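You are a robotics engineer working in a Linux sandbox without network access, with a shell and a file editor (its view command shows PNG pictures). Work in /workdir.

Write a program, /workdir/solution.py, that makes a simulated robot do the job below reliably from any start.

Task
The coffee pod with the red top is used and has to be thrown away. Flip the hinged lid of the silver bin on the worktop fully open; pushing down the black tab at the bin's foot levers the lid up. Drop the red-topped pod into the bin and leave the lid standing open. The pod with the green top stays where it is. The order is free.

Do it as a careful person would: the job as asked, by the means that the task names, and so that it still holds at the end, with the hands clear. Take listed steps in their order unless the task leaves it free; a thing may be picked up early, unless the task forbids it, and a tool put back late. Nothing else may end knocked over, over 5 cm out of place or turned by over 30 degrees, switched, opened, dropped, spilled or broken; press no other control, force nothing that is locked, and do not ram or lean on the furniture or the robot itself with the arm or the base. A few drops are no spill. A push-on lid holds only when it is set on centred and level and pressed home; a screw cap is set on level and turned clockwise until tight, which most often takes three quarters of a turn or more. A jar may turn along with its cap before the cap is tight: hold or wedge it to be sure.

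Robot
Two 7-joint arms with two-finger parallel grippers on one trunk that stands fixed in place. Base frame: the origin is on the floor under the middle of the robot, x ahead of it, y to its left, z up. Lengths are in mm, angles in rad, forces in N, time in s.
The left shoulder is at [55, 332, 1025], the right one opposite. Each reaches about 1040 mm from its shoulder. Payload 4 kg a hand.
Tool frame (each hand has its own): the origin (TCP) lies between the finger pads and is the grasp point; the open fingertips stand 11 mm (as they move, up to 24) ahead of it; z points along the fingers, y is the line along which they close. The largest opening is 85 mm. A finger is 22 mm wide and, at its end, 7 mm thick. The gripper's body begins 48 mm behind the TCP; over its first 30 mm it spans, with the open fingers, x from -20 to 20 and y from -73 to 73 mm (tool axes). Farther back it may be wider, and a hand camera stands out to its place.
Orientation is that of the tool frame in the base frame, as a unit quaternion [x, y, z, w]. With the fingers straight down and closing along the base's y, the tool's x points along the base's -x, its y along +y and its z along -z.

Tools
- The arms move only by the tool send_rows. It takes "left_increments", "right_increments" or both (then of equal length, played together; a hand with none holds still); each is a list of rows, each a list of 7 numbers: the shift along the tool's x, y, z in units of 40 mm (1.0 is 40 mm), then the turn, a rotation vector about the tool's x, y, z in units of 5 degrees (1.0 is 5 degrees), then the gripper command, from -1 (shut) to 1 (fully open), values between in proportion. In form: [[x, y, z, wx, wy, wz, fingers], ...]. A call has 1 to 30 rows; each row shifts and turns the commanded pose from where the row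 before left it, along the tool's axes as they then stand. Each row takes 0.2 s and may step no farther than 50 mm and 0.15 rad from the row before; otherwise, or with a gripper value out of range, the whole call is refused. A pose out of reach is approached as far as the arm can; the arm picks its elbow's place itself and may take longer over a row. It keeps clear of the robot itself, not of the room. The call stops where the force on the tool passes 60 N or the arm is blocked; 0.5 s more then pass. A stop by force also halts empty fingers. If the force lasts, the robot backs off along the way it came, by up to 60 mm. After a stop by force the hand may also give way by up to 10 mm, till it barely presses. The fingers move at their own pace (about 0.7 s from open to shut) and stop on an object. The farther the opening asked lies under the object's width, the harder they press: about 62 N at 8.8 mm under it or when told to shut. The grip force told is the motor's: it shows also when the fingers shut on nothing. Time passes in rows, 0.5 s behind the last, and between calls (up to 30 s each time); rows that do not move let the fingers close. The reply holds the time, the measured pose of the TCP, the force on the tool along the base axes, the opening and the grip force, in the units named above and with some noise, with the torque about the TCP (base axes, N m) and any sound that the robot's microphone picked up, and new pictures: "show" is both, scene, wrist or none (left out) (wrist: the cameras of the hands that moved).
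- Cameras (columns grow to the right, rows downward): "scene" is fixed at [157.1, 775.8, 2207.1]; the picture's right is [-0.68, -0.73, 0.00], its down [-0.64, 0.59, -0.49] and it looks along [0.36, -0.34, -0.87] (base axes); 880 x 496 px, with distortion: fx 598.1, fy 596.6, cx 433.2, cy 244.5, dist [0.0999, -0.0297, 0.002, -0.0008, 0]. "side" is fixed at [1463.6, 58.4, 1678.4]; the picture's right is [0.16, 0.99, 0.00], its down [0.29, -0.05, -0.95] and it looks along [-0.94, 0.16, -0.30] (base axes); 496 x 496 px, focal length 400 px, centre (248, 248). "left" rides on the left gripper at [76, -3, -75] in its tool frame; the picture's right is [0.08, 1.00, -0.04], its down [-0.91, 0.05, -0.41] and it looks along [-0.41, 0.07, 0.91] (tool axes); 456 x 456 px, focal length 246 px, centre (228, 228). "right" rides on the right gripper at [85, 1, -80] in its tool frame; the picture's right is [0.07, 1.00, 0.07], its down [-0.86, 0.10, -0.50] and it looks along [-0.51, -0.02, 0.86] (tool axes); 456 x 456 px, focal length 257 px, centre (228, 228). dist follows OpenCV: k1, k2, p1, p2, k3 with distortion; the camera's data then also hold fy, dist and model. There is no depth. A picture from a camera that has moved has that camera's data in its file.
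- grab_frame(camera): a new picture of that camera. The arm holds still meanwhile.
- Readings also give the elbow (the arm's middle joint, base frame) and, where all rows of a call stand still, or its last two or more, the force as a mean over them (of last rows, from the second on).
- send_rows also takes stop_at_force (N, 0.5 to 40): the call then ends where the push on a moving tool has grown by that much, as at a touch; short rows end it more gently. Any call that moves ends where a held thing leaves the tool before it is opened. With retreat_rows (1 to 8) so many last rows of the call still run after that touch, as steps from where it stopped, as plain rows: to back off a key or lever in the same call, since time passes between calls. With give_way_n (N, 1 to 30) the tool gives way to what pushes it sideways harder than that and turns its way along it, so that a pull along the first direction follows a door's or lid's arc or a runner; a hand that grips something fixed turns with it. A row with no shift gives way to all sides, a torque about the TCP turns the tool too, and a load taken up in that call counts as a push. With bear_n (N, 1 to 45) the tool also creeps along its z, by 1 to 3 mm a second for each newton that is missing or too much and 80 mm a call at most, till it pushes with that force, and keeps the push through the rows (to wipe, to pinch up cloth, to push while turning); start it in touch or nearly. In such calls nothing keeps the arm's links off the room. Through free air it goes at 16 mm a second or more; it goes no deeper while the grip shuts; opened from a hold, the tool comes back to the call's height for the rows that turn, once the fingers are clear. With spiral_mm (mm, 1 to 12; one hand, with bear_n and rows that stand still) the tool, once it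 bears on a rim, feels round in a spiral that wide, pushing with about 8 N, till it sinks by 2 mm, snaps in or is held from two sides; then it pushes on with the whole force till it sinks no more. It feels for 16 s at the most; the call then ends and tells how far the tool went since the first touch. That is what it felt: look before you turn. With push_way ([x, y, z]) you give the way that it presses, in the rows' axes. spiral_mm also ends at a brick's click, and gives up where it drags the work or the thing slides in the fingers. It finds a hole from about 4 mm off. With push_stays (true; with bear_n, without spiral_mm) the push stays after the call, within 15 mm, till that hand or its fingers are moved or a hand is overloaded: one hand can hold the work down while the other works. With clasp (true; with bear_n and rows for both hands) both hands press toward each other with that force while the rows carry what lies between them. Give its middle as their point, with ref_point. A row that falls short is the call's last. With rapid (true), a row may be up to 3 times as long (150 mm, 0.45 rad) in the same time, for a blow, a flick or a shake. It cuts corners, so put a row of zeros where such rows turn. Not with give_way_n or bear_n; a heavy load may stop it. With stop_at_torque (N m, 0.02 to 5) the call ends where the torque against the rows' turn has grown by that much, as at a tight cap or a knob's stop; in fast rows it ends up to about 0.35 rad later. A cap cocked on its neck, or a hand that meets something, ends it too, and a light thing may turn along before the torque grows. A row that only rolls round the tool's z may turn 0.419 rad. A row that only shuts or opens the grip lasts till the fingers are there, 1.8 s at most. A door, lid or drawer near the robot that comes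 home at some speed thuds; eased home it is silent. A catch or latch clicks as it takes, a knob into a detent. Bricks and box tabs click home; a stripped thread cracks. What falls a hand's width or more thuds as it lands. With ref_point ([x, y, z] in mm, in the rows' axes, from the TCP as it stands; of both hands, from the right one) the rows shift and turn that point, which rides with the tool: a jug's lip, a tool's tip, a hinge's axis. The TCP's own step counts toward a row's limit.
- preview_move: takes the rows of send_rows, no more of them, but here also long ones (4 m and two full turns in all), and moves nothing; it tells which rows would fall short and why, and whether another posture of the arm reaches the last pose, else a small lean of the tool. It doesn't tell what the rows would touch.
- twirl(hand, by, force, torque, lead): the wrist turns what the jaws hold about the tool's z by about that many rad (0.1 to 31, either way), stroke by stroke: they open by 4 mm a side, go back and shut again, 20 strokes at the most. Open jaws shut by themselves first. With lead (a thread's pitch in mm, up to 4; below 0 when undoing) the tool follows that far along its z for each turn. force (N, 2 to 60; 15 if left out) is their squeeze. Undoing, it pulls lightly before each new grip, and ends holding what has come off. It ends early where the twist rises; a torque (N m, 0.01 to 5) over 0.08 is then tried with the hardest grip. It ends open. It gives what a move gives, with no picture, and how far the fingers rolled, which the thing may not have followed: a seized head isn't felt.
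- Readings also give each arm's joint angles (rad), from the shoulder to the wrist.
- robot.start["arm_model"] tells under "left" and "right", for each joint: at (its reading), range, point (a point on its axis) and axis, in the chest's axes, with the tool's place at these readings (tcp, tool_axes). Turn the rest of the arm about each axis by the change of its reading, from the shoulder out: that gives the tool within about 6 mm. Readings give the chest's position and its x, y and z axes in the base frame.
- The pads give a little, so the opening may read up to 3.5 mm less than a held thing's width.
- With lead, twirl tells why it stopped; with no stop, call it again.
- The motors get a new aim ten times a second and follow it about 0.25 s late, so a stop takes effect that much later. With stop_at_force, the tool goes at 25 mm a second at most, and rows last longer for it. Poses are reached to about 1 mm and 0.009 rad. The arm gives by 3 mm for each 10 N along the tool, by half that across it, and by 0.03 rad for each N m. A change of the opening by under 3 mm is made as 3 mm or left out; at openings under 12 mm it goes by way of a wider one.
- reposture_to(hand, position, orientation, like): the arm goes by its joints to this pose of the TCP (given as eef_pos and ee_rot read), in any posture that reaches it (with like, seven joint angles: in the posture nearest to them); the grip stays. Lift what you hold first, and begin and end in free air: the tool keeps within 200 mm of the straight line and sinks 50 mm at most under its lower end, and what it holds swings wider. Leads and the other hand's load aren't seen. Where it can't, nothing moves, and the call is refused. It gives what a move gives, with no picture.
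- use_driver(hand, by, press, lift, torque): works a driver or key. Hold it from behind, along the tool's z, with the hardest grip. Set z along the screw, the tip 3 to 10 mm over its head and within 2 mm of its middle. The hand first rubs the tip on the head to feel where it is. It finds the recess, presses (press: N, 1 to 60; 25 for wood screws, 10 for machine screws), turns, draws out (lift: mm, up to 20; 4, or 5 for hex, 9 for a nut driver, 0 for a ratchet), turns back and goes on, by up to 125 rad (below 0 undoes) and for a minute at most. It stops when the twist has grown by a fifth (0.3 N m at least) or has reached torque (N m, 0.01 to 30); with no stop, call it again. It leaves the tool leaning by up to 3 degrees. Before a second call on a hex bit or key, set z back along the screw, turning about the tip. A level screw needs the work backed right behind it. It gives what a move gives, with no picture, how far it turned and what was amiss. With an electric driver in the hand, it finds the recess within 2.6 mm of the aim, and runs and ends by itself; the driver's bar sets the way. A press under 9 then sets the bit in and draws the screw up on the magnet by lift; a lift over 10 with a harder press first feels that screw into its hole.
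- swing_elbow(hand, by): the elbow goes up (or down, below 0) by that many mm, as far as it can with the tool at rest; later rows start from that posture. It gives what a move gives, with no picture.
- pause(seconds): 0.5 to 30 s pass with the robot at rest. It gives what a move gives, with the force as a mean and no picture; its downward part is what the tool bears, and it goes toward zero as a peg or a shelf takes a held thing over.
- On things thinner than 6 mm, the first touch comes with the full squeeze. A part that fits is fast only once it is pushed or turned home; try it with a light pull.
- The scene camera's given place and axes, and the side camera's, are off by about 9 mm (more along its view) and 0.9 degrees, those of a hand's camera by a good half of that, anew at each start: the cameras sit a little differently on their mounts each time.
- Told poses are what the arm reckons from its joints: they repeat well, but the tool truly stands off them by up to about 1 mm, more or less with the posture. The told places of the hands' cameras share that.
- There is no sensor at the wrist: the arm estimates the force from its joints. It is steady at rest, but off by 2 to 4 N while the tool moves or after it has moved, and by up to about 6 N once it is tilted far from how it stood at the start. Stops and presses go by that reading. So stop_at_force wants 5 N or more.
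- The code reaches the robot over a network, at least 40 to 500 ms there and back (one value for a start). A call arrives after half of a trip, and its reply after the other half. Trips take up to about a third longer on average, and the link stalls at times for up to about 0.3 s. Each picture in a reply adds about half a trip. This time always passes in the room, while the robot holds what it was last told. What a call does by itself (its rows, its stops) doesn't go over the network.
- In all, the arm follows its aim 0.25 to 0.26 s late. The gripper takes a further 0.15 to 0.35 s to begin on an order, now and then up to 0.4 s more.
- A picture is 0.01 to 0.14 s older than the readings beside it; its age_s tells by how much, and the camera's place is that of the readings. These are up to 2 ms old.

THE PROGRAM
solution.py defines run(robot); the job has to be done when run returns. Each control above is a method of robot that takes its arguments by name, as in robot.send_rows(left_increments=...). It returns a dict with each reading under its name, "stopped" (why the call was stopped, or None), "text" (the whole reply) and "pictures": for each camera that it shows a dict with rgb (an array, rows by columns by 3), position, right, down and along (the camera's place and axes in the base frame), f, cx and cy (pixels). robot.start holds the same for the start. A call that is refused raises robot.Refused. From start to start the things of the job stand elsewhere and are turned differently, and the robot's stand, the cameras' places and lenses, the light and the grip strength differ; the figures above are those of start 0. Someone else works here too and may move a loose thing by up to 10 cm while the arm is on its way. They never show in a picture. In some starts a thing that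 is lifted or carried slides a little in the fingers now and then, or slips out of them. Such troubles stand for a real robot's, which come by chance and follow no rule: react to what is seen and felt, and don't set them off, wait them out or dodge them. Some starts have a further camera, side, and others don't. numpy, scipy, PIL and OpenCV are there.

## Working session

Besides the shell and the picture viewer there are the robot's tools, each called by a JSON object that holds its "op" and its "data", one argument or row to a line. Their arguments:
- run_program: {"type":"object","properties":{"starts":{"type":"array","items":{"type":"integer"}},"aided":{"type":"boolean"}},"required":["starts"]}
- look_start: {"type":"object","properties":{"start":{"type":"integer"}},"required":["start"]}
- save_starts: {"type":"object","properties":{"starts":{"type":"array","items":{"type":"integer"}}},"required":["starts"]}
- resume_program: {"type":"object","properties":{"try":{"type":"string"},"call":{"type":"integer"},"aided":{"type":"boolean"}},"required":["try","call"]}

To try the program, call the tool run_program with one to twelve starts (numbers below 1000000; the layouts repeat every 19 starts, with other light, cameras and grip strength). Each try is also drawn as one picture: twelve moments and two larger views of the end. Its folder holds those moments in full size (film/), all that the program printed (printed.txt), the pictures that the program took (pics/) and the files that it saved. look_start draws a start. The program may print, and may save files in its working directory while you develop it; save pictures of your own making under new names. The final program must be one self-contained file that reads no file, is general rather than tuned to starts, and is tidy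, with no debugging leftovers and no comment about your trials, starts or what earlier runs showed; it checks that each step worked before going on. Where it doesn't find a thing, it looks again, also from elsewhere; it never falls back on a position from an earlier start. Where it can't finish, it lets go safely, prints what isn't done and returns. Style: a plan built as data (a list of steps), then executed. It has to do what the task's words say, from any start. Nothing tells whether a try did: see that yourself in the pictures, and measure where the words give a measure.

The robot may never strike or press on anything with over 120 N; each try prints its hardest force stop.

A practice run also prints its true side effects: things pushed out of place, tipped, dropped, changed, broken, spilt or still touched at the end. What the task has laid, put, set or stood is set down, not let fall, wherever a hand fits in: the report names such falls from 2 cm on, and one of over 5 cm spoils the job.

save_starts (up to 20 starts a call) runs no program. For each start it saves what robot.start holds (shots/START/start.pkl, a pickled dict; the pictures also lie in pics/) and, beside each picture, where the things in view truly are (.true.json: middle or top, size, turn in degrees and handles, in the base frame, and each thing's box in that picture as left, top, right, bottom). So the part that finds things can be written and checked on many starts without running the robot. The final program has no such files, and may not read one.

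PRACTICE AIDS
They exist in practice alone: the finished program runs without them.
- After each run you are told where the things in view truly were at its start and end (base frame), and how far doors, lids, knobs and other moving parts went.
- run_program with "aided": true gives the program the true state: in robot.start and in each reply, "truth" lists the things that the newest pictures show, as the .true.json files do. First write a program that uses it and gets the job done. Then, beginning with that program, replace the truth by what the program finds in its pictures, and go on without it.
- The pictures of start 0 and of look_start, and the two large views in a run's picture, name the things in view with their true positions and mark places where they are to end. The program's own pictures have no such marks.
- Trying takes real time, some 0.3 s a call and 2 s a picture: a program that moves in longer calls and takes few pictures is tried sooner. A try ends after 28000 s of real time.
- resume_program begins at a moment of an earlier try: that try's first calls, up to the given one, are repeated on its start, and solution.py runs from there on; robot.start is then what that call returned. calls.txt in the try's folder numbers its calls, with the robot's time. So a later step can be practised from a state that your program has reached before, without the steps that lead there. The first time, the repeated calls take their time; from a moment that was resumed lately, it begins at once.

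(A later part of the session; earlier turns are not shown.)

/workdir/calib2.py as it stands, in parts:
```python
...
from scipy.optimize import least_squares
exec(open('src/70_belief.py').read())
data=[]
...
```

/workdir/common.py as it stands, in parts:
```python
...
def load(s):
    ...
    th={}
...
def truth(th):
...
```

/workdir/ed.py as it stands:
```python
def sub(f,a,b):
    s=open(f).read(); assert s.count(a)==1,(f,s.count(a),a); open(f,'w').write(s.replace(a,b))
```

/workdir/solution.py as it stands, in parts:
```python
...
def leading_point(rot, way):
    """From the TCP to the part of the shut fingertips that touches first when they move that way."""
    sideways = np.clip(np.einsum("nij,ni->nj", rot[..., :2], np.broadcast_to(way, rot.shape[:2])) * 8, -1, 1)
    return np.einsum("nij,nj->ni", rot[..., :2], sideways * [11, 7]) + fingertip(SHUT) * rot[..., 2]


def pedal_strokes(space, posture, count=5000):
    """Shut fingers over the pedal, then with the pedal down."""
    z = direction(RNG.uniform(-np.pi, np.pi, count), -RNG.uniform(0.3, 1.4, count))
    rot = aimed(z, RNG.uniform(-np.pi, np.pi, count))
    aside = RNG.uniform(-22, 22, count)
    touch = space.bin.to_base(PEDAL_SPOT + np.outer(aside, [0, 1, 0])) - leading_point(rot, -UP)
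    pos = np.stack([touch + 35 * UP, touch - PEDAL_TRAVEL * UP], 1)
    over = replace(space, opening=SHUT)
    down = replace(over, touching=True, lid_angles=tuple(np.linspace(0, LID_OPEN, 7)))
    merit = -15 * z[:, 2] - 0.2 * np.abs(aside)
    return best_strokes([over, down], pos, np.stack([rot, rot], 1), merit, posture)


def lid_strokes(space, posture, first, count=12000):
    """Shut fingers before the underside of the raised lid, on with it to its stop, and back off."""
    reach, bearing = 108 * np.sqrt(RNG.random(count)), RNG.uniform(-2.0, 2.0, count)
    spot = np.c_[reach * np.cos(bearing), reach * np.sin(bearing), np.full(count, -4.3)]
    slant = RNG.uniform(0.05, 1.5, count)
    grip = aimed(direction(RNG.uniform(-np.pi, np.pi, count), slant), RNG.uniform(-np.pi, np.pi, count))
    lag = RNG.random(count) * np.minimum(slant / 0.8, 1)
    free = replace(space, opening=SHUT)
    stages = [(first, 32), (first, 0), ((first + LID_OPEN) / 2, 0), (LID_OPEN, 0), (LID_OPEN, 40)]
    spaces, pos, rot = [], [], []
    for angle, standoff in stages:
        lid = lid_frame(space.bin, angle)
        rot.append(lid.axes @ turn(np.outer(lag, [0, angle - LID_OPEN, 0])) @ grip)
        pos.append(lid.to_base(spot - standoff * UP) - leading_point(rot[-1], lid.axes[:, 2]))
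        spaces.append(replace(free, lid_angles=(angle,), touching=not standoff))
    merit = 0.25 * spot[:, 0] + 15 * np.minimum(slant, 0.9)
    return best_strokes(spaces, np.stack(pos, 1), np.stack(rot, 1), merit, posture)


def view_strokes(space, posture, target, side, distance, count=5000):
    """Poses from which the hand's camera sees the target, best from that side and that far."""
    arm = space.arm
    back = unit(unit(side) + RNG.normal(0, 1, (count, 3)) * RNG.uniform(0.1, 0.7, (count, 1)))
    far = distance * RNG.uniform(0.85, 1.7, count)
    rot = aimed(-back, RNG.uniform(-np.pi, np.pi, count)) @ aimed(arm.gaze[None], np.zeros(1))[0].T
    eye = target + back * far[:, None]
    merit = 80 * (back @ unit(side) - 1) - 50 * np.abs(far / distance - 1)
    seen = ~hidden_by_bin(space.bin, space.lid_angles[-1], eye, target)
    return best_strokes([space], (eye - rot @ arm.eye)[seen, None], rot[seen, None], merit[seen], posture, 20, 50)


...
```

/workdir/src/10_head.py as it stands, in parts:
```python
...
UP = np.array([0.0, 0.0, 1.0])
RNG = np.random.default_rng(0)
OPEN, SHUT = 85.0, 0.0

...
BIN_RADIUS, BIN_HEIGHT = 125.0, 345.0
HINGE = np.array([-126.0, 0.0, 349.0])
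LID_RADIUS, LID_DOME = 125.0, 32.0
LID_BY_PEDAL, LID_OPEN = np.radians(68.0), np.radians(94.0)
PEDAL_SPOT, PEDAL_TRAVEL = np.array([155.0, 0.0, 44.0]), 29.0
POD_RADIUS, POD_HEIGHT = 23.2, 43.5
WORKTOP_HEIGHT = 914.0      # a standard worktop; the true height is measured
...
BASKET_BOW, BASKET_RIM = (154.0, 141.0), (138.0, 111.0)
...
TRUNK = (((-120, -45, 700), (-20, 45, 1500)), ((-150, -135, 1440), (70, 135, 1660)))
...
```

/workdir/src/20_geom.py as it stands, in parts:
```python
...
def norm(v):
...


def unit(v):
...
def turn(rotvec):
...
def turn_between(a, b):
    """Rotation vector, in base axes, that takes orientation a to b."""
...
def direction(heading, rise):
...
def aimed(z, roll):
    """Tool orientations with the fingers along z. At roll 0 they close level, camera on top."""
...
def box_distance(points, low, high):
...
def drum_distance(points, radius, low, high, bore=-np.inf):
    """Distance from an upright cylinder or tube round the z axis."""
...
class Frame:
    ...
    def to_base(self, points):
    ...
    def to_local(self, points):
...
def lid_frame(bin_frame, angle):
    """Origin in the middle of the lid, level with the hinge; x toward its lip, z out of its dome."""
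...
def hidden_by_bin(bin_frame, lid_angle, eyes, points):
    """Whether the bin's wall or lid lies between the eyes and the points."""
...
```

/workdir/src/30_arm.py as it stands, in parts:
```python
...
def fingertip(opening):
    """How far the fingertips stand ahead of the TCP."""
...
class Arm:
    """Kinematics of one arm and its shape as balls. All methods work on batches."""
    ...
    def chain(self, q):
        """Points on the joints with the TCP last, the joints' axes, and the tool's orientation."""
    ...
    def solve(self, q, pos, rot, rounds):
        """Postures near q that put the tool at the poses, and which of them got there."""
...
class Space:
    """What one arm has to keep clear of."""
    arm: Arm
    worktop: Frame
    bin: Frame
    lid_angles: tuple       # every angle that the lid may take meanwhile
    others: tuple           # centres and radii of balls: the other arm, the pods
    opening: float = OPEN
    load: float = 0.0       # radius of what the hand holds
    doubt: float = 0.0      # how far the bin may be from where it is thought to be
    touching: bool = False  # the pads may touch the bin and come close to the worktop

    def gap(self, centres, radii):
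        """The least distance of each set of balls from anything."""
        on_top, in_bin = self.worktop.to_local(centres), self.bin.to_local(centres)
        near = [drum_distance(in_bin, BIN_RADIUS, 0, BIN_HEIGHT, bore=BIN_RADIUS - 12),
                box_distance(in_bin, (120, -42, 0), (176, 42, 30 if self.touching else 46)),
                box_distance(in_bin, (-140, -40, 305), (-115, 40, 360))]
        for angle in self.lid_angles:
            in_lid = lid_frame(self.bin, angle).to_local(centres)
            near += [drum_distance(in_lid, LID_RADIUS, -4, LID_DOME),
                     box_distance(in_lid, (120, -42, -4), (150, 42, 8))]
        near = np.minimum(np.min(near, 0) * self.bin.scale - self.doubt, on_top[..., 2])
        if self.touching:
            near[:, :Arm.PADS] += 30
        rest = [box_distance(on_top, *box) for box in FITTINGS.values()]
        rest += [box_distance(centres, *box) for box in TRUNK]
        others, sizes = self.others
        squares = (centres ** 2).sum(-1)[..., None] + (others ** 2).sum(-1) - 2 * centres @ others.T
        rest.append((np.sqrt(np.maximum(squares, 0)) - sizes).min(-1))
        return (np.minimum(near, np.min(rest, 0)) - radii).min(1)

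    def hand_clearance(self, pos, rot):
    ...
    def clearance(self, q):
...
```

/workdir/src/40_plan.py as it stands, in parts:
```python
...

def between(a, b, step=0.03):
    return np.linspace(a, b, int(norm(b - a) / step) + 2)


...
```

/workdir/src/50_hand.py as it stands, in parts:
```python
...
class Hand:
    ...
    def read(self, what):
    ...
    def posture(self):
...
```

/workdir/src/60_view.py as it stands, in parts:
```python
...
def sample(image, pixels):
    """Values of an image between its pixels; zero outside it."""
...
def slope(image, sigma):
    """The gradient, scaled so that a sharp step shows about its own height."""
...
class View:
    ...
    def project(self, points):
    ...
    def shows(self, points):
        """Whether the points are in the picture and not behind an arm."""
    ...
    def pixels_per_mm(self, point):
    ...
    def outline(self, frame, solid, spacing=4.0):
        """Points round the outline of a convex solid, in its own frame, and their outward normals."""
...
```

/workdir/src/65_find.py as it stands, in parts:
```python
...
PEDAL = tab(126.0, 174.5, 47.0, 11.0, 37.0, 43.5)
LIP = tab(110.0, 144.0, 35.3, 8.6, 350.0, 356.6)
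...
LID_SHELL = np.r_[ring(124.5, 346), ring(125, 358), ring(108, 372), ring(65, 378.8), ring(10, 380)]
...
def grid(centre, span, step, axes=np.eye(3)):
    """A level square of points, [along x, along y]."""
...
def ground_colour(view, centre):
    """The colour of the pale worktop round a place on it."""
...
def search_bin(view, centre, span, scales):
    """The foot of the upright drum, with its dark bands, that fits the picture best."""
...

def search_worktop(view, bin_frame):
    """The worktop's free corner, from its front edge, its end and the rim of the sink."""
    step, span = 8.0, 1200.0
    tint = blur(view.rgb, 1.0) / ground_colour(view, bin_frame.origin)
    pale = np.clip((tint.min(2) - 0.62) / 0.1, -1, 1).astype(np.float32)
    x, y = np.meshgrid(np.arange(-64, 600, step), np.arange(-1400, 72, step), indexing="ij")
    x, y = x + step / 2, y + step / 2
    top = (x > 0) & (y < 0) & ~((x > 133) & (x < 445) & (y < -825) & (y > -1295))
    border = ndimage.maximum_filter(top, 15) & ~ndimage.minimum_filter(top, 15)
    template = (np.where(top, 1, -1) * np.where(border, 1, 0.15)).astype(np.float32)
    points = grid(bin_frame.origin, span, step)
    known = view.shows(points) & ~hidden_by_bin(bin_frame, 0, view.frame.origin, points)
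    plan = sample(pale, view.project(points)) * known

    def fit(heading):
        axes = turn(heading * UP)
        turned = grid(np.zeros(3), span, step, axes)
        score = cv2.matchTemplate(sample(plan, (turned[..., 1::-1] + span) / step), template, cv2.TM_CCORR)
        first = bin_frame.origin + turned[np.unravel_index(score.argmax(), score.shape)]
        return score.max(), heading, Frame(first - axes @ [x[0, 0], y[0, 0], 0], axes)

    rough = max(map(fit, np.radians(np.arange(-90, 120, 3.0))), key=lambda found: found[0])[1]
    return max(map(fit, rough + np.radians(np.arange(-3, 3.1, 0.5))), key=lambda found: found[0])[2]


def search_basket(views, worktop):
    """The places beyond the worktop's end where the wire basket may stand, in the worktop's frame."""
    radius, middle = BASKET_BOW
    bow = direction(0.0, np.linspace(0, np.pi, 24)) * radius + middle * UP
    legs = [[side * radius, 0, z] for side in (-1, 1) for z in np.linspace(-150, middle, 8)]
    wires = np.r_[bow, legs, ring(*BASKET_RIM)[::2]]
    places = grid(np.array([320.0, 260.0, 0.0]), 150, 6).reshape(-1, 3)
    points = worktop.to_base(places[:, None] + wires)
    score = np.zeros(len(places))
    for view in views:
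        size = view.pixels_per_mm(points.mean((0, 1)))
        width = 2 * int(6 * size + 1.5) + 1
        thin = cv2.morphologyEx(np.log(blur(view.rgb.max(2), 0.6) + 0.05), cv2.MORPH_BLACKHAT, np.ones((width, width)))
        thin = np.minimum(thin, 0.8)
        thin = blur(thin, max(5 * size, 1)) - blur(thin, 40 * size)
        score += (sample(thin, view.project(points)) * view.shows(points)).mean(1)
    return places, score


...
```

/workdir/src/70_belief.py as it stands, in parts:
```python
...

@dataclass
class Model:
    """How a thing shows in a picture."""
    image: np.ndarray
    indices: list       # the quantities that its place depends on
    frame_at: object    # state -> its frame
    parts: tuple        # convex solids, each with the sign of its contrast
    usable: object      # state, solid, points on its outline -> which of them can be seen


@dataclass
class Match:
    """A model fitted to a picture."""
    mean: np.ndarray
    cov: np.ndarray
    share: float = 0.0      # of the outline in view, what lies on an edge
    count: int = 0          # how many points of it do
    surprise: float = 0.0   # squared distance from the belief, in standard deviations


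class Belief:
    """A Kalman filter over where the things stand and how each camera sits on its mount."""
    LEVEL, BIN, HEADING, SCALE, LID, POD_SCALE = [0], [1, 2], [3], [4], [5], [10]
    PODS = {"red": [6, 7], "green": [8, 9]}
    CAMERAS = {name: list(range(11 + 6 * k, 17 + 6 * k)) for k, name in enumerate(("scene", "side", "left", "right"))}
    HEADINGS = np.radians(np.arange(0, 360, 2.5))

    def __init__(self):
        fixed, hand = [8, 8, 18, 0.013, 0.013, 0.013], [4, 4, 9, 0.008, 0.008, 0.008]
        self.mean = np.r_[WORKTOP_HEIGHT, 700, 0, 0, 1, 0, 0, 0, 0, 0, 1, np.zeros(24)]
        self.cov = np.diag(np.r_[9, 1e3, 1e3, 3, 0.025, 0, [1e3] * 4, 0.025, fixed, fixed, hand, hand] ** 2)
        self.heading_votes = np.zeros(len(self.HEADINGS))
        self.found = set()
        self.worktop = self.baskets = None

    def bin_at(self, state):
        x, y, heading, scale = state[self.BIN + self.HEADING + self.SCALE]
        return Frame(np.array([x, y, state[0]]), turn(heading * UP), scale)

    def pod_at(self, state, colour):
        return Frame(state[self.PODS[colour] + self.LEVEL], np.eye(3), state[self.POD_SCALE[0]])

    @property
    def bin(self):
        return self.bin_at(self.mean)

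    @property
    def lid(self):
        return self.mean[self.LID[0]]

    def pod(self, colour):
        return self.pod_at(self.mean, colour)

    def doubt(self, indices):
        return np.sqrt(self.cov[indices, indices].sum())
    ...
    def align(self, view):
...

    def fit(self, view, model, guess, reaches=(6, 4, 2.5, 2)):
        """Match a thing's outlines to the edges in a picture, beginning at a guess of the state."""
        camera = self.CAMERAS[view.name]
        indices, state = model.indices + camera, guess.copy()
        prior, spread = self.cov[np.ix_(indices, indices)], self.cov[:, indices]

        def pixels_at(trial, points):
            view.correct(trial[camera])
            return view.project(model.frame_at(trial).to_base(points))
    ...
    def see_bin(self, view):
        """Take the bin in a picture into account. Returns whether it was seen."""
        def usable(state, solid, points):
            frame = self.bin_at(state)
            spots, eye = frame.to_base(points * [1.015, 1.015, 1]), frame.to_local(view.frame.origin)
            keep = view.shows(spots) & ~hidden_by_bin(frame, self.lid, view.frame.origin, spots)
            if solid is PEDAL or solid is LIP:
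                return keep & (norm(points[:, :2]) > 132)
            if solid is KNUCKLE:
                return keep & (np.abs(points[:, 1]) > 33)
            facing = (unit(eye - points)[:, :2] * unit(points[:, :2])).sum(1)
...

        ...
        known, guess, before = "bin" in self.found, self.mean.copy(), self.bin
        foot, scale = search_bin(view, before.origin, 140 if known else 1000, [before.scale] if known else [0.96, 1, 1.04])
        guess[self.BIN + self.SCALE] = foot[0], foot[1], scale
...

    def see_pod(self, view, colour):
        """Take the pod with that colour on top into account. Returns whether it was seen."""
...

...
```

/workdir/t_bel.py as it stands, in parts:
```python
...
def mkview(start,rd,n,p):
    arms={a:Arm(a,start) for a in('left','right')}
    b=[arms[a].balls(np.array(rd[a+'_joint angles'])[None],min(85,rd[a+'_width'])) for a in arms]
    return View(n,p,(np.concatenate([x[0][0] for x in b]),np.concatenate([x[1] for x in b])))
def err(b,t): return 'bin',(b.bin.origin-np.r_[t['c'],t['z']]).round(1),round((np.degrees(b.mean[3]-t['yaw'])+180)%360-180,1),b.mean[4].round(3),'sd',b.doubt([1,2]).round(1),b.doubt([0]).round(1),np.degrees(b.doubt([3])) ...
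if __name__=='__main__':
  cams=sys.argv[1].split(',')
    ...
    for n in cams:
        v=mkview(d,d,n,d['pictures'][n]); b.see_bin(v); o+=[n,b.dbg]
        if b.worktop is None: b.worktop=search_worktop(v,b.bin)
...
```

```bash
cd /workdir && tail -n2 runs/006_start{55,74,93}/printed.txt; python - <<'EOF'
from ed import sub
f='src/30_arm.py'
sub(f,'''    worktop: Frame
    bin: Frame
''','''    worktop: Frame
    basket: tuple           # the corners of the patch in which its middle lies, in the worktop's frame
    bin: Frame
''')
sub(f,'box_distance(in_bin, (120, -42, 0), (176, 42, 30 if self.touching else 46))','box_distance(in_bin, (120, -47, 0), (176, 47, 30 if self.touching else 45))')
sub(f,'box_distance(in_bin, (-140, -40, 305), (-115, 40, 360))','box_distance(in_bin, (-135, -37, 305), (-115, 37, 360))')
sub(f,'''            near += [drum_distance(in_lid, LID_RADIUS, -4, LID_DOME),
                     box_distance(in_lid, (120, -42, -4), (150, 42, 8))]''','''            near += [drum_distance(in_lid, LID_RADIUS, -4, 18), drum_distance(in_lid, 105, -4, LID_DOME),
                     box_distance(in_lid, (120, -37, 0), (145, 37, 8))]''')
sub(f,'''        rest += [box_distance(centres, *box) for box in TRUNK]
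''','''        rest += [box_distance(centres, *box) for box in TRUNK]
        in_basket = on_top - np.clip(on_top, *self.basket)
        rest += [drum_distance(in_basket, BASKET_BOW[0] + 10, -200, BASKET_RIM[1] + 15),
                 drum_distance((in_basket - BASKET_BOW[1] * UP)[..., [0, 2, 1]], BASKET_BOW[0] + 15, -15, 15)]
''')
f='src/65_find.py'
sub(f,'''    """The places beyond the worktop's end where the wire basket may stand, in the worktop's frame."""''','''    """The patch beyond the worktop's end in which the wire basket's middle lies, in the worktop's frame."""''')
sub(f,'grid(np.array([320.0, 260.0, 0.0]), 150, 6)','grid(np.array([290.0, 175.0, 0.0]), 78, 4)')
sub(f,'''    return places, score
''','''    likely = places[score >= min(score.max() - 0.05, 0.8 * score.max())] if score.max() > 0.1 else places
    search_basket.dbg = score.max()
    return likely.min(0), likely.max(0)
''')
sub(f,'''def search_worktop(''','''def lid_evidence(view, bin_frame, angles):
    """For each angle of the lid, how well its outline agrees with the edges in the picture."""
    gradient = slope(np.sqrt(view.grey), 1.2)
    shut = lid_frame(Frame(np.zeros(3), np.eye(3)), 0.0)
    evidence = np.zeros(len(angles))
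    for k, angle in enumerate(angles):
        lid = lid_frame(bin_frame, angle)
        for solid, least in ((LID_SHELL, 0), (LIP, 128)):
            points, normals = view.outline(lid, shut.to_local(solid), 6 * view.pixels_per_mm(lid.origin))
            spots = lid.to_base(points)
            seen = (norm(points[:, :2]) > least) & view.shows(spots)
            g, normals = sample(gradient, view.project(spots[seen])), normals[seen]
            strength = np.abs((g * normals).sum(1)) - 2 * np.abs((g * normals[:, ::-1]) @ [1, -1])
            evidence[k] += (np.clip(strength / 0.06, 0, 1) - 0.3).sum()
    return evidence


def search_worktop(''')
f='src/70_belief.py'
sub(f,'''            if solid is PEDAL or solid is LIP:''','''            keep &= sample(brightest, view.project(spots)) > 0.45
            if solid is PEDAL or solid is LIP:''')
sub(f,'''        foot, scale = search_bin(''','''        brightest = cv2.dilate(view.grey, np.ones((9, 9))) / ground_colour(view, before.origin).mean()
        foot, scale = search_bin(''')
sub(f,'''    def fit(self''','''    def admit(self, view):
        """Take up a new picture: no camera's told place is quite as steady as its mount."""
        camera = self.CAMERAS[view.name]
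        self.cov[camera, camera] += np.square([0.6, 0.6, 0.6, 0.001, 0.001, 0.001])
        return self.align(view)

    def fit(self''')
sub(f,'''    @property
    def lid(self):
        return self.mean[self.LID[0]]

''','')
sub(f,'''    LEVEL, BIN, HEADING, SCALE, LID, POD_SCALE = [0], [1, 2], [3], [4], [5], [10]''','''    LEVEL, BIN, HEADING, SCALE, POD_SCALE = [0], [1, 2], [3], [4], [5]''')
sub(f,'range(11 + 6 * k, 17 + 6 * k)','range(10 + 6 * k, 16 + 6 * k)')
sub(f,'700, 0, 0, 1, 0, 0, 0, 0, 0, 1, np.zeros(24)]','700, 0, 0, 1, 1, np.zeros(28)]')
sub(f,'3, 0.025, 0, [1e3] * 4, 0.025, fixed','3, 0.025, 0.025, [1e3] * 4, fixed')
sub(f,'        self.worktop = self.baskets = None','        self.lid = 0.0\n        self.worktop = self.basket = None')
sub(f,'''    def see_pod(''','''    def see_lid(self, views):
        """Measure the lid's angle. Returns whether the pictures showed it."""
        angles = np.radians(np.arange(0, 99, 0.5))
        evidence = sum(lid_evidence(self.align(view), self.bin, angles) for view in views)
        best = ndimage.gaussian_filter1d(evidence, 1).argmax()
        rival = evidence[np.abs(angles - angles[best]) > 0.12].max()
        self.dbg = [np.degrees(angles[best]), evidence[best].round(), rival.round()]
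        if evidence[best] < max(rival, 0) + 5:
            return False
        self.lid = angles[best] if angles[best] > 0.06 else 0.0
        return True

    def see_pod(''')
EOF
cat > src/45_strokes.py <<'EOF'
def leading_point(rot, way):
    """From the TCP to the part of the shut fingertips that touches first when they move that way."""
    sideways = np.clip(np.einsum("nij,ni->nj", rot[..., :2], np.broadcast_to(way, rot.shape[:2])) * 8, -1, 1)
    return np.einsum("nij,nj->ni", rot[..., :2], sideways * [11, 7]) + fingertip(SHUT) * rot[..., 2]


def any_angles(count):
    return RNG.uniform(-np.pi, np.pi, count)


def pedal_stages(space, rot, aside):
    """Shut fingers over the pedal, then with the pedal down."""
    touch = space.bin.to_base(PEDAL_SPOT + np.outer(aside, [0, 1, 0])) - leading_point(rot, -UP)
    over = replace(space, opening=SHUT)
    down = replace(over, touching=True, lid_angles=tuple(np.linspace(0, LID_OPEN, 7)))
    return [(over, touch + 35 * UP, rot), (down, touch - PEDAL_TRAVEL * UP, rot)]


def lid_stage(space, angle, spot, rot, standoff=0.0):
    """Shut fingertips at, or a little before, a spot on the lid's underside."""
    lid = lid_frame(space.bin, angle)
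    pos = lid.to_base(spot + (LID_UNDERSIDE - standoff) * UP) - leading_point(rot, lid.axes[:, 2])
    return replace(space, opening=SHUT, lid_angles=(angle,), touching=not standoff), pos, rot


def pedal_strokes(space, posture, count=8000):
    z = direction(any_angles(count), -RNG.uniform(0.3, 1.4, count))
    aside = RNG.uniform(-28, 28, count)
    return best_strokes(pedal_stages(space, aimed(z, any_angles(count)), aside),
                        -15 * z[:, 2] - 0.2 * np.abs(aside), posture)


def push_strokes(space, posture, first, count=14000):
    """Shut fingers before the underside of the raised lid, on with it to its stop, and back off."""
    spot = direction(RNG.uniform(-2.0, 2.0, count), 0.0) * 108 * np.sqrt(RNG.random((count, 1)))
    slant = RNG.uniform(0.05, 1.5, count)
    grip = aimed(direction(any_angles(count), slant), any_angles(count))
    lag = RNG.random(count) * np.minimum(slant / 0.8, 1)
    stages = []
    for angle, standoff in [(first, 32), (first, 0), ((first + LID_OPEN) / 2, 0), (LID_OPEN, 0), (LID_OPEN, 40)]:
        rot = lid_frame(space.bin, angle).axes @ turn(np.outer(lag, [0, angle - LID_OPEN, 0])) @ grip
        stages.append(lid_stage(space, angle, spot, rot, standoff))
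    return best_strokes(stages, 0.25 * spot[:, 0] + 15 * np.minimum(slant, 0.9), posture)


def catch_strokes(space, posture, count=30000):
    """For one hand alone: pedal down, up under the sinking lid, on with it to its stop, and back off."""
    bearing = RNG.uniform(-0.9, 0.9, count)
    spot = direction(bearing, 0.0) * RNG.uniform(92, 106, (count, 1))
    facing = np.arctan2(*space.bin.axes[1::-1, 0]) + np.pi
    heading = facing + bearing + RNG.uniform(-1.2, 1.2, count)
    roll, rise, steep = any_angles(count), RNG.uniform(-0.25, 0.25, count), RNG.uniform(0.35, 0.8, count)
    low = aimed(direction(heading + RNG.uniform(-0.3, 0.3, count), -steep), roll)
    level = aimed(direction(heading, rise), roll)
    high = aimed(direction(heading + RNG.uniform(-0.7, 0.7, count), RNG.uniform(0, 0.9, count)), roll)
    stages = pedal_stages(space, low, 25 * np.sin(bearing))
    start, caught = stages[-1][1], lid_stage(space, LID_CAUGHT, spot, level)[1]
    beside = lid_stage(space, LID_CAUGHT, unit(spot) * 168, level)[1]
    lid_shut = stages[0][0]
    for share, pos in ((0.33, start + 0.37 * (beside - start)), (0.66, start + 0.74 * (beside - start)),
                       (0.95, 0.55 * beside + 0.45 * caught - 12 * UP), (1.0, caught)):
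        stages.append((lid_shut, pos, turn(share * turn_between(low, level)) @ low))
    for share in np.linspace(0, 1, 8):
        angle = LID_CAUGHT + share * (LID_OPEN - LID_CAUGHT)
        stages.append(lid_stage(space, angle, spot, turn(share * turn_between(level, high)) @ level))
    stages.append(lid_stage(space, LID_OPEN, spot, high, 40))
    slant = high[..., 2] @ lid_frame(space.bin, LID_OPEN).axes[:, 2]
    return best_strokes(stages, np.where(slant > 0.05, 10 * slant - 5 * np.abs(bearing), -np.inf), posture, haste=40)


def grasp_strokes(space, posture, middle, count=4000):
    """Open fingers short of the pod, round it, and lifting it."""
    lean = RNG.uniform(0.02, 1.1, count)
    rot = aimed(direction(any_angles(count), lean - np.pi / 2), np.pi * RNG.integers(0, 2, count))
    at = np.tile(middle, (count, 1))
    free = replace(space, opening=OPEN)
    stages = [(free, at - 85 * rot[..., 2], rot), (replace(free, touching=True), at, rot),
              (replace(free, opening=2 * POD_RADIUS), at + 60 * UP, rot)]
    return best_strokes(stages, -12 * np.abs(lean - 0.4), posture)


def drop_strokes(space, posture, count=8000):
    """The pod over the bin's mouth, then in it."""
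    lean = RNG.uniform(0.05, 1.5, count)
    rot = aimed(direction(any_angles(count), lean - np.pi / 2),
                np.pi * RNG.integers(0, 2, count) + RNG.uniform(-0.3, 0.3, count))
    aside, height = RNG.uniform(0, 55, count), RNG.uniform(-30, 50, count)
    at = space.bin.to_base(direction(any_angles(count), 0.0) * aside[:, None] + np.outer(BIN_HEIGHT + height, UP))
    over = at - 45 * rot[..., 2] + np.outer(55 - height - 30 * np.cos(lean), UP).clip(0)
    stages = [(replace(space, opening=2 * POD_RADIUS, load=POD_BULK), over, rot),
              (replace(space, opening=RELEASE, load=POD_BULK), at, rot)]
    return best_strokes(stages, -0.25 * aside - 0.25 * height, posture, least=10, detour=6)


def view_strokes(space, posture, target, side, distance, count=5000):
    """Poses from which the hand's camera sees the target, best from that side and that far."""
    arm = space.arm
    back = unit(unit(side) + RNG.normal(0, 1, (count, 3)) * RNG.uniform(0.1, 0.7, (count, 1)))
    far = distance * RNG.uniform(0.85, 1.7, count)
    rot = aimed(-back, any_angles(count)) @ aimed(arm.gaze[None], np.zeros(1))[0].T
    eye = target + back * far[:, None]
    merit = 80 * (back @ unit(side) - 1) - 50 * np.abs(far / distance - 1)
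    merit[hidden_by_bin(space.bin, space.lid_angles[-1], eye, target)] = -np.inf
    return best_strokes([(space, eye - rot @ arm.eye, rot)], merit, posture, least=20, ample=50, detour=5)


def rest_strokes(space, posture, things, count=1500):
    """Poses beside the hand's own shoulder, well away from the things."""
    pos = RNG.uniform([120, 380, 1100], [380, 640, 1260], (count, 3)) * [1, np.sign(space.arm.shoulder[1]), 1]
    rot = aimed(direction(any_angles(count), -RNG.uniform(0.9, 1.55, count)), any_angles(count))
    apart = norm((pos[:, None] - things)[..., :2]).min(1)
    return best_strokes([(space, pos, rot)], 0.2 * np.minimum(apart, 480), posture, least=20, ample=70, detour=6)


EOF
python - <<'EOF'
from ed import sub
s=open('src/40_plan.py').read()
a=s.index('@dataclass'); b=s.index('def between')
s=s[:a]+'''@dataclass
class Stroke:
    """A run of tool poses that one arm can follow, and its posture at each."""
    score: float
    space: Space
    pos: np.ndarray
    rot: np.ndarray
    postures: np.ndarray


def best_strokes(stages, merit, posture, least=6.0, ample=35.0, detour=2.5, haste=0.0):
    """Rank candidates by merit, clearance and ease for the arm; each stage is (space, positions, orientations)."""
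    spaces, pos, rot = zip(*stages)
    arm, pos, rot = spaces[0].arm, np.stack(pos, 1), np.stack(rot, 1)
    keep = np.flatnonzero((norm(pos - 310 * rot[..., 2] - arm.shoulder).max(1) < 730) & np.isfinite(merit))
    room = np.full(len(keep), float(ample))
    for k, space in enumerate(spaces):
        room = np.minimum(room, space.hand_clearance(pos[keep, k], rot[keep, k]))
        keep, room = keep[room > least], room[room > least]
    if not len(keep):
        return []
    ranked = keep[np.argsort(-(merit[keep] + room))]
    which = ranked[(RNG.random(1500) ** 2 * len(ranked)).astype(int)]
    q = RNG.uniform(arm.low, arm.high, (len(which), 7)) * 0.8
    q[::2] = np.clip(posture + RNG.normal(0, 0.5, q[::2].shape), arm.low, arm.high)
    track = np.zeros((len(which), len(spaces), 7))
    room, slack = np.full(len(which), float(ample)), np.full(len(which), 0.35)
    for k, space in enumerate(spaces):
        reached, good = arm.solve(q, pos[which, k], rot[which, k], 8 if k else 35)
        room = np.minimum(room, space.clearance(reached))
        slack = np.minimum(slack, arm.slack(reached))
        good &= (room > least) & (slack > 0.06) & ((k == 0) | (np.abs(reached - q).max(1) < 0.6))
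        track[:, k] = reached
        which, q, track, room, slack = (a[good] for a in (which, reached, track, room, slack))
        if not len(which):
            return []
    elbow = arm.chain(track[:, -1])[0][:, 3, 2] - arm.shoulder[2]
    score = merit[which] + room + 50 * slack + 0.03 * np.minimum(elbow, 250) - detour * norm(track[:, 0] - posture)
    score -= haste * np.abs(np.diff(track, axis=1)).max((1, 2), initial=0)
    return [Stroke(score[i], spaces[0], pos[which[i]], rot[which[i]], track[i]) for i in np.argsort(-score)]


def distinct(strokes, count):
    """The best few strokes that differ clearly in posture."""
    chosen = []
    for stroke in strokes:
        if len(chosen) < count and all(norm(stroke.postures[0] - other.postures[0]) > 1.2 for other in chosen):
            chosen.append(stroke)
    return chosen


'''+s[b:]
open('src/40_plan.py','w').write(s)
sub('src/10_head.py','OPEN, SHUT = 85.0, 0.0','OPEN, RELEASE, SHUT = 85.0, 68.0, 0.0')
sub('src/10_head.py','LID_RADIUS, LID_DOME = 125.0, 32.0','LID_RADIUS, LID_DOME, LID_UNDERSIDE = 125.0, 32.0, -4.3')
sub('src/10_head.py','LID_BY_PEDAL, LID_OPEN = np.radians(68.0), np.radians(94.0)','LID_CAUGHT, LID_BY_PEDAL, LID_OPEN = np.radians([15.0, 68.0, 94.0])')
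sub('src/10_head.py','POD_RADIUS, POD_HEIGHT = 23.2, 43.5','POD_RADIUS, POD_HEIGHT, POD_BULK = 23.2, 43.5, 33.0')
EOF
cat > feas.py <<'EOF'
import sys,time,subprocess
from t_bel import *
def setup(s):
    d,th=load(s); t=truth(th); O,A=room(s); W=Frame(O,A)
    B=Frame(np.r_[t['c'],t['z']],turn([0,0,t['yaw']])); red=np.r_[t['red'],t['z']+22]
    arms={n:Arm(n,d) for n in('left','right')}; Q={n:np.array(d[n+'_joint angles']) for n in arms}
    return d,W,B,red,W.to_base([136,-156,22]),arms,Q
if __name__=='__main__':
  for s in map(int,sys.argv[1:]):
    d,W,B,red,green,arms,Q=setup(s); out=[];t0=time.time()
    b=Belief(); V=[mkview(d,d,n,d['pictures'][n]) for n in('scene','left','right')]
    for v in V: b.see_bin(v)
    W2=search_worktop(b.align(V[0]),b.bin)
    K=search_basket([b.align(v) for v in V],W2); out+=[(W2.origin-W.origin).round(),np.degrees(turn_between(W.axes,W2.axes)[2]).round(1),K[0][:2],K[1][:2],search_basket.dbg.round(2)]
    for n in arms:
        sp=Space(arms[n],W2,K,B,(0,),(np.array([red,green]),np.array([33,33])))
        op=replace(sp,lid_angles=(LID_OPEN,),others=(green[None],np.array([33])))
        r=[pedal_strokes(sp,Q[n]),push_strokes(sp,Q[n],LID_BY_PEDAL),catch_strokes(sp,Q[n]),grasp_strokes(op,Q[n],red+11*UP),drop_strokes(op,Q[n])]
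        out.append(n[0]+' '+' '.join(k+':'+(str(round(a[0].score)) if a else '-') for k,a in zip('ped push catch grasp drop'.split(),r)))
    print(s,*out,round(time.time()-t0,1),flush=True)
EOF
export OMP_NUM_THREADS=1; (python feas.py $(seq 0 9) > /tmp/a 2>&1 & python feas.py $(seq 10 18) > /tmp/b 2>&1; wait); cat /tmp/a /tmp/b
```

```text
==> runs/006_start55/printed.txt <==
[15.1, 9.8, 5.8] 9.7 [476.1, 327.2, 954.2] [0.7, 1.1, 5.6] 0.0 None [('n lid', 66.6), ('pedal', 6.3), ('rawer', 0.0)]
dt 0.062 [46.3, 42.8, 39.6, 34.7, 30.1, 26.0, 20.7, 15.1, 10.1, 4.0, -0.0, -0.0, -0.0]

==> runs/006_start74/printed.txt <==
[13.0, 10.2, 7.0] 9.7 [476.2, 327.4, 953.8] [1.0, 0.2, 6.4] 0.0 None [('n lid', 67.6), ('pedal', 6.4), ('rawer', 0.0)]
dt 0.046 [51.0, 48.6, 45.9, 42.9, 40.4, 37.0, 33.4, 30.3, 26.2, 21.8, 18.1, 13.3, 8.3]

==> runs/006_start93/printed.txt <==
[15.2, 12.6, 8.5] 11.5 [475.3, 327.1, 954.4] [-0.6, 1.5, 8.2] 0.0 None [('n lid', 65.2), ('pedal', 6.2), ('rawer', 0.0)]
dt 0.254 [51.0, 37.6, 14.2, -0.0, -0.0, -0.0, -0.0, -0.0, -0.0, -0.0, -0.0, -0.0, -0.0]
0 [-3.  1. -5.] -0.5 [212.  97.] [368. 253.] 0.03 l ped:44 push:84 catch:- grasp:56 drop:47 r ped:- push:- catch:- grasp:47 drop:- 8.7
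1 [-9. -5.  7.] 0.5 [212.  97.] [368. 253.] 0.05 l ped:48 push:86 catch:- grasp:34 drop:43 r ped:45 push:82 catch:- grasp:39 drop:34 11.2
2 [-8. 10. -1.] -0.5 [212.  97.] [368. 253.] 0.01 l ped:43 push:88 catch:- grasp:56 drop:50 r ped:36 push:39 catch:- grasp:46 drop:-1 10.1
3 [ 2. -6. -5.] 0.5 [284. 201.] [304. 225.] 0.15 l ped:38 push:80 catch:- grasp:11 drop:36 r ped:- push:45 catch:- grasp:50 drop:25 9.3
4 [-0.  3. -7.] -0.5 [212.  97.] [368. 253.] 0.08 l ped:41 push:82 catch:- grasp:- drop:37 r ped:33 push:69 catch:- grasp:47 drop:33 9.2
5 [-21.   3.   4.] 0.5 [224.  97.] [304. 237.] 0.12 l ped:33 push:74 catch:- grasp:- drop:30 r ped:31 push:64 catch:- grasp:57 drop:39 9.8
6 [11.  8. -2.] -1.0 [212.  97.] [368. 253.] 0.09 l ped:47 push:89 catch:- grasp:20 drop:38 r ped:45 push:68 catch:- grasp:47 drop:29 10.9
7 [ -9. -14.   8.] 1.0 [212.  97.] [368. 253.] 0.05 l ped:- push:47 catch:- grasp:- drop:33 r ped:- push:- catch:- grasp:49 drop:-12 7.1
8 [-1.  7.  4.] -0.0 [212.  97.] [368. 253.] 0.02 l ped:49 push:86 catch:- grasp:48 drop:44 r ped:45 push:87 catch:- grasp:58 drop:39 11.4
9 [-6.  2.  5.] -2.5 [212.  97.] [368. 253.] 0.1 l ped:45 push:- catch:- grasp:- drop:9 r ped:42 push:89 catch:- grasp:58 drop:53 9.1
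10 [-11.  -4.   0.] 0.0 [328. 145.] [340. 161.] 0.21 l ped:2 push:50 catch:- grasp:18 drop:30 r ped:32 push:69 catch:- grasp:46 drop:33 9.6
11 [ 5. -8. -0.] 0.0 [288. 141.] [300. 161.] 0.2 l ped:- push:- catch:- grasp:- drop:- r ped:34 push:68 catch:- grasp:58 drop:38 9.3
12 [-8.  0. -5.] -0.5 [300. 117.] [316. 125.] 0.18 l ped:48 push:86 catch:- grasp:12 drop:41 r ped:33 push:67 catch:- grasp:34 drop:24 10.3
13 [-8. -7.  3.] 0.0 [240. 117.] [252. 133.] 0.26 l ped:48 push:91 catch:- grasp:54 drop:47 r ped:42 push:49 catch:- grasp:51 drop:16 10.8
14 [ 0. 21. -3.] -1.0 [212.  97.] [368. 253.] 0.04 l ped:44 push:79 catch:- grasp:55 drop:32 r ped:37 push:76 catch:- grasp:57 drop:36 10.4
15 [-6. 14. 10.] -0.5 [212.  97.] [368. 253.] 0.05 l ped:47 push:86 catch:- grasp:- drop:40 r ped:47 push:81 catch:- grasp:45 drop:36 10.9
16 [ 4. -1. -1.] -0.0 [212.  97.] [368. 253.] 0.0 l ped:46 push:88 catch:- grasp:53 drop:46 r ped:41 push:24 catch:- grasp:49 drop:28 11.5
17 [ -7. -11.   4.] 0.5 [212.  97.] [368. 253.] 0.0 l ped:48 push:89 catch:- grasp:51 drop:45 r ped:43 push:68 catch:- grasp:49 drop:27 10.9
18 [-12. -24.  -6.] 1.0 [212.  97.] [368. 253.] 0.07 l ped:46 push:86 catch:- grasp:42 drop:41 r ped:47 push:83 catch:- grasp:57 drop:38 11.8
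```

```bash
cd /workdir && python - <<'EOF'
from ed import sub
sub('src/45_strokes.py','lid_shut = stages[0][0]','lid_shut = replace(stages[0][0], touching=True)')
EOF
cat > dbg1.py <<'EOF'
from feas import *
import t_bel
orig=t_bel.best_strokes
def spy(stages,merit,posture,least=6,**k):
    spaces,pos,rot=zip(*stages); arm=spaces[0].arm; pos=np.stack(pos,1); rot=np.stack(rot,1)
    keep=np.flatnonzero((norm(pos-310*rot[...,2]-arm.shoulder).max(1)<730)&np.isfinite(merit)); o=[len(keep)]
    for i,sp in enumerate(spaces):
        keep=keep[sp.hand_clearance(pos[keep,i],rot[keep,i])>least]; o.append(len(keep))
    if len(keep):
        w=RNG.choice(keep,1500); q=RNG.uniform(arm.low,arm.high,(1500,7))*.8; o.append('ik')
        for i,sp in enumerate(spaces):
            r,g=arm.solve(q,pos[w,i],rot[w,i],8 if i else 35); c=g&(sp.clearance(r)>least); s=c&(arm.slack(r)>.06); j=s&((i==0)|(np.abs(r-q).max(1)<.6))
            o.append((g.sum(),c.sum(),s.sum(),j.sum())); w,q=w[j],r[j]
            if not len(w): break
    print(o); return orig(stages,merit,posture,least,**k)
t_bel.best_strokes=spy
for s,n in((11,'right'),(0,'left'),(7,'left'),(7,'right')):
    d,W,B,red,green,arms,Q=setup(s); print(s,n,W.to_local(B.origin).round(),W.to_local(B.to_base(PEDAL_SPOT)).round(),W.to_local(arms[n].shoulder).round())
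    for K in[(np.array([212,97,0]),np.array([368,253,0])),(np.array([1212,97,0]),np.array([1368,253,0]))]:
        sp=Space(arms[n],W,K,B,(0,),(np.array([red,green]),np.array([33,33])))
        for fn in(pedal_strokes,catch_strokes):
            r=fn(sp,Q[n]); print('  ',fn.__name__,r and r[0].score)
EOF
OMP_NUM_THREADS=1 python dbg1.py
```

```text
11 right [ 375. -590.    0.] [ 454. -457.   44.] [-336. -268.  112.]
[1664, 235, 17, 'ik', (940, 901, 624, 624), (622, 587, 586, 586)]
   pedal_strokes 33.25109763115042
[2950, 1596, 41, 41, 41, 41, 14, 6, 6, 5, 4, 4, 3, 3, 2, 2, 'ik', (1004, 1003, 859, 859), (859, 800, 800, 800), (785, 785, 765, 765), (723, 723, 719, 719), (719, 719, 717, 717), (717, 717, 717, 717), (717, 717, 717, 717), (717, 717, 716, 716), (716, 716, 716, 716), (716, 716, 713, 713), (713, 713, 712, 712), (702, 702, 696, 696), (650, 650, 618, 618), (614, 614, 612, 612), (612, 612, 346, 346)]
   catch_strokes 8.903946253403138
[1716, 227, 16, 'ik', (987, 951, 707, 707), (707, 678, 677, 677)]
   pedal_strokes 32.491071867623035
[2882, 1547, 35, 35, 35, 35, 17, 4, 4, 2, 2, 2, 2, 2, 1, 1, 'ik', (1064, 968, 857, 857), (857, 829, 828, 828), (820, 820, 799, 799), (780, 780, 766, 766), (766, 766, 763, 763), (763, 763, 763, 763), (763, 763, 763, 763), (763, 763, 760, 760), (759, 759, 753, 753), (753, 753, 748, 748), (748, 748, 746, 746), (746, 746, 744, 744), (725, 725, 718, 718), (667, 667, 638, 638), (638, 638, 635, 635)]
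   catch_strokes 12.944274687279902
0 left [ 158. -361.    0.] [ 181. -208.   44.] [-347. -560.  113.]
[4515, 413, 31, 'ik', (853, 733, 488, 488), (485, 456, 455, 455)]
   pedal_strokes 44.35361118912451
[3852, 2409, 0, 0, 0, 0, 0, 0, 0, 0, 0, 0, 0, 0, 0, 0]
   catch_strokes []
[4527, 452, 26, 'ik', (849, 703, 503, 503), (503, 474, 474, 474)]
   pedal_strokes 43.14867107268712
[3838, 2717, 0, 0, 0, 0, 0, 0, 0, 0, 0, 0, 0, 0, 0, 0]
   catch_strokes []
7 left [ 231. -407.    0.] [ 385. -419.   44.] [-105.  268.  119.]
[1420, 2, 0]
   pedal_strokes []
[774, 13, 0, 0, 0, 0, 0, 0, 0, 0, 0, 0, 0, 0, 0, 0]
   catch_strokes []
[1404, 2, 0]
   pedal_strokes []
[795, 12, 0, 0, 0, 0, 0, 0, 0, 0, 0, 0, 0, 0, 0, 0]
   catch_strokes []
7 right [ 231. -407.    0.] [ 385. -419.   44.] [-518. -241.  119.]
[678, 0, 0]
   pedal_strokes []
[0, 0, 0, 0, 0, 0, 0, 0, 0, 0, 0, 0, 0, 0, 0, 0]
   catch_strokes []
[735, 0, 0]
   pedal_strokes []
[0, 0, 0, 0, 0, 0, 0, 0, 0, 0, 0, 0, 0, 0, 0, 0]
   catch_strokes []
```

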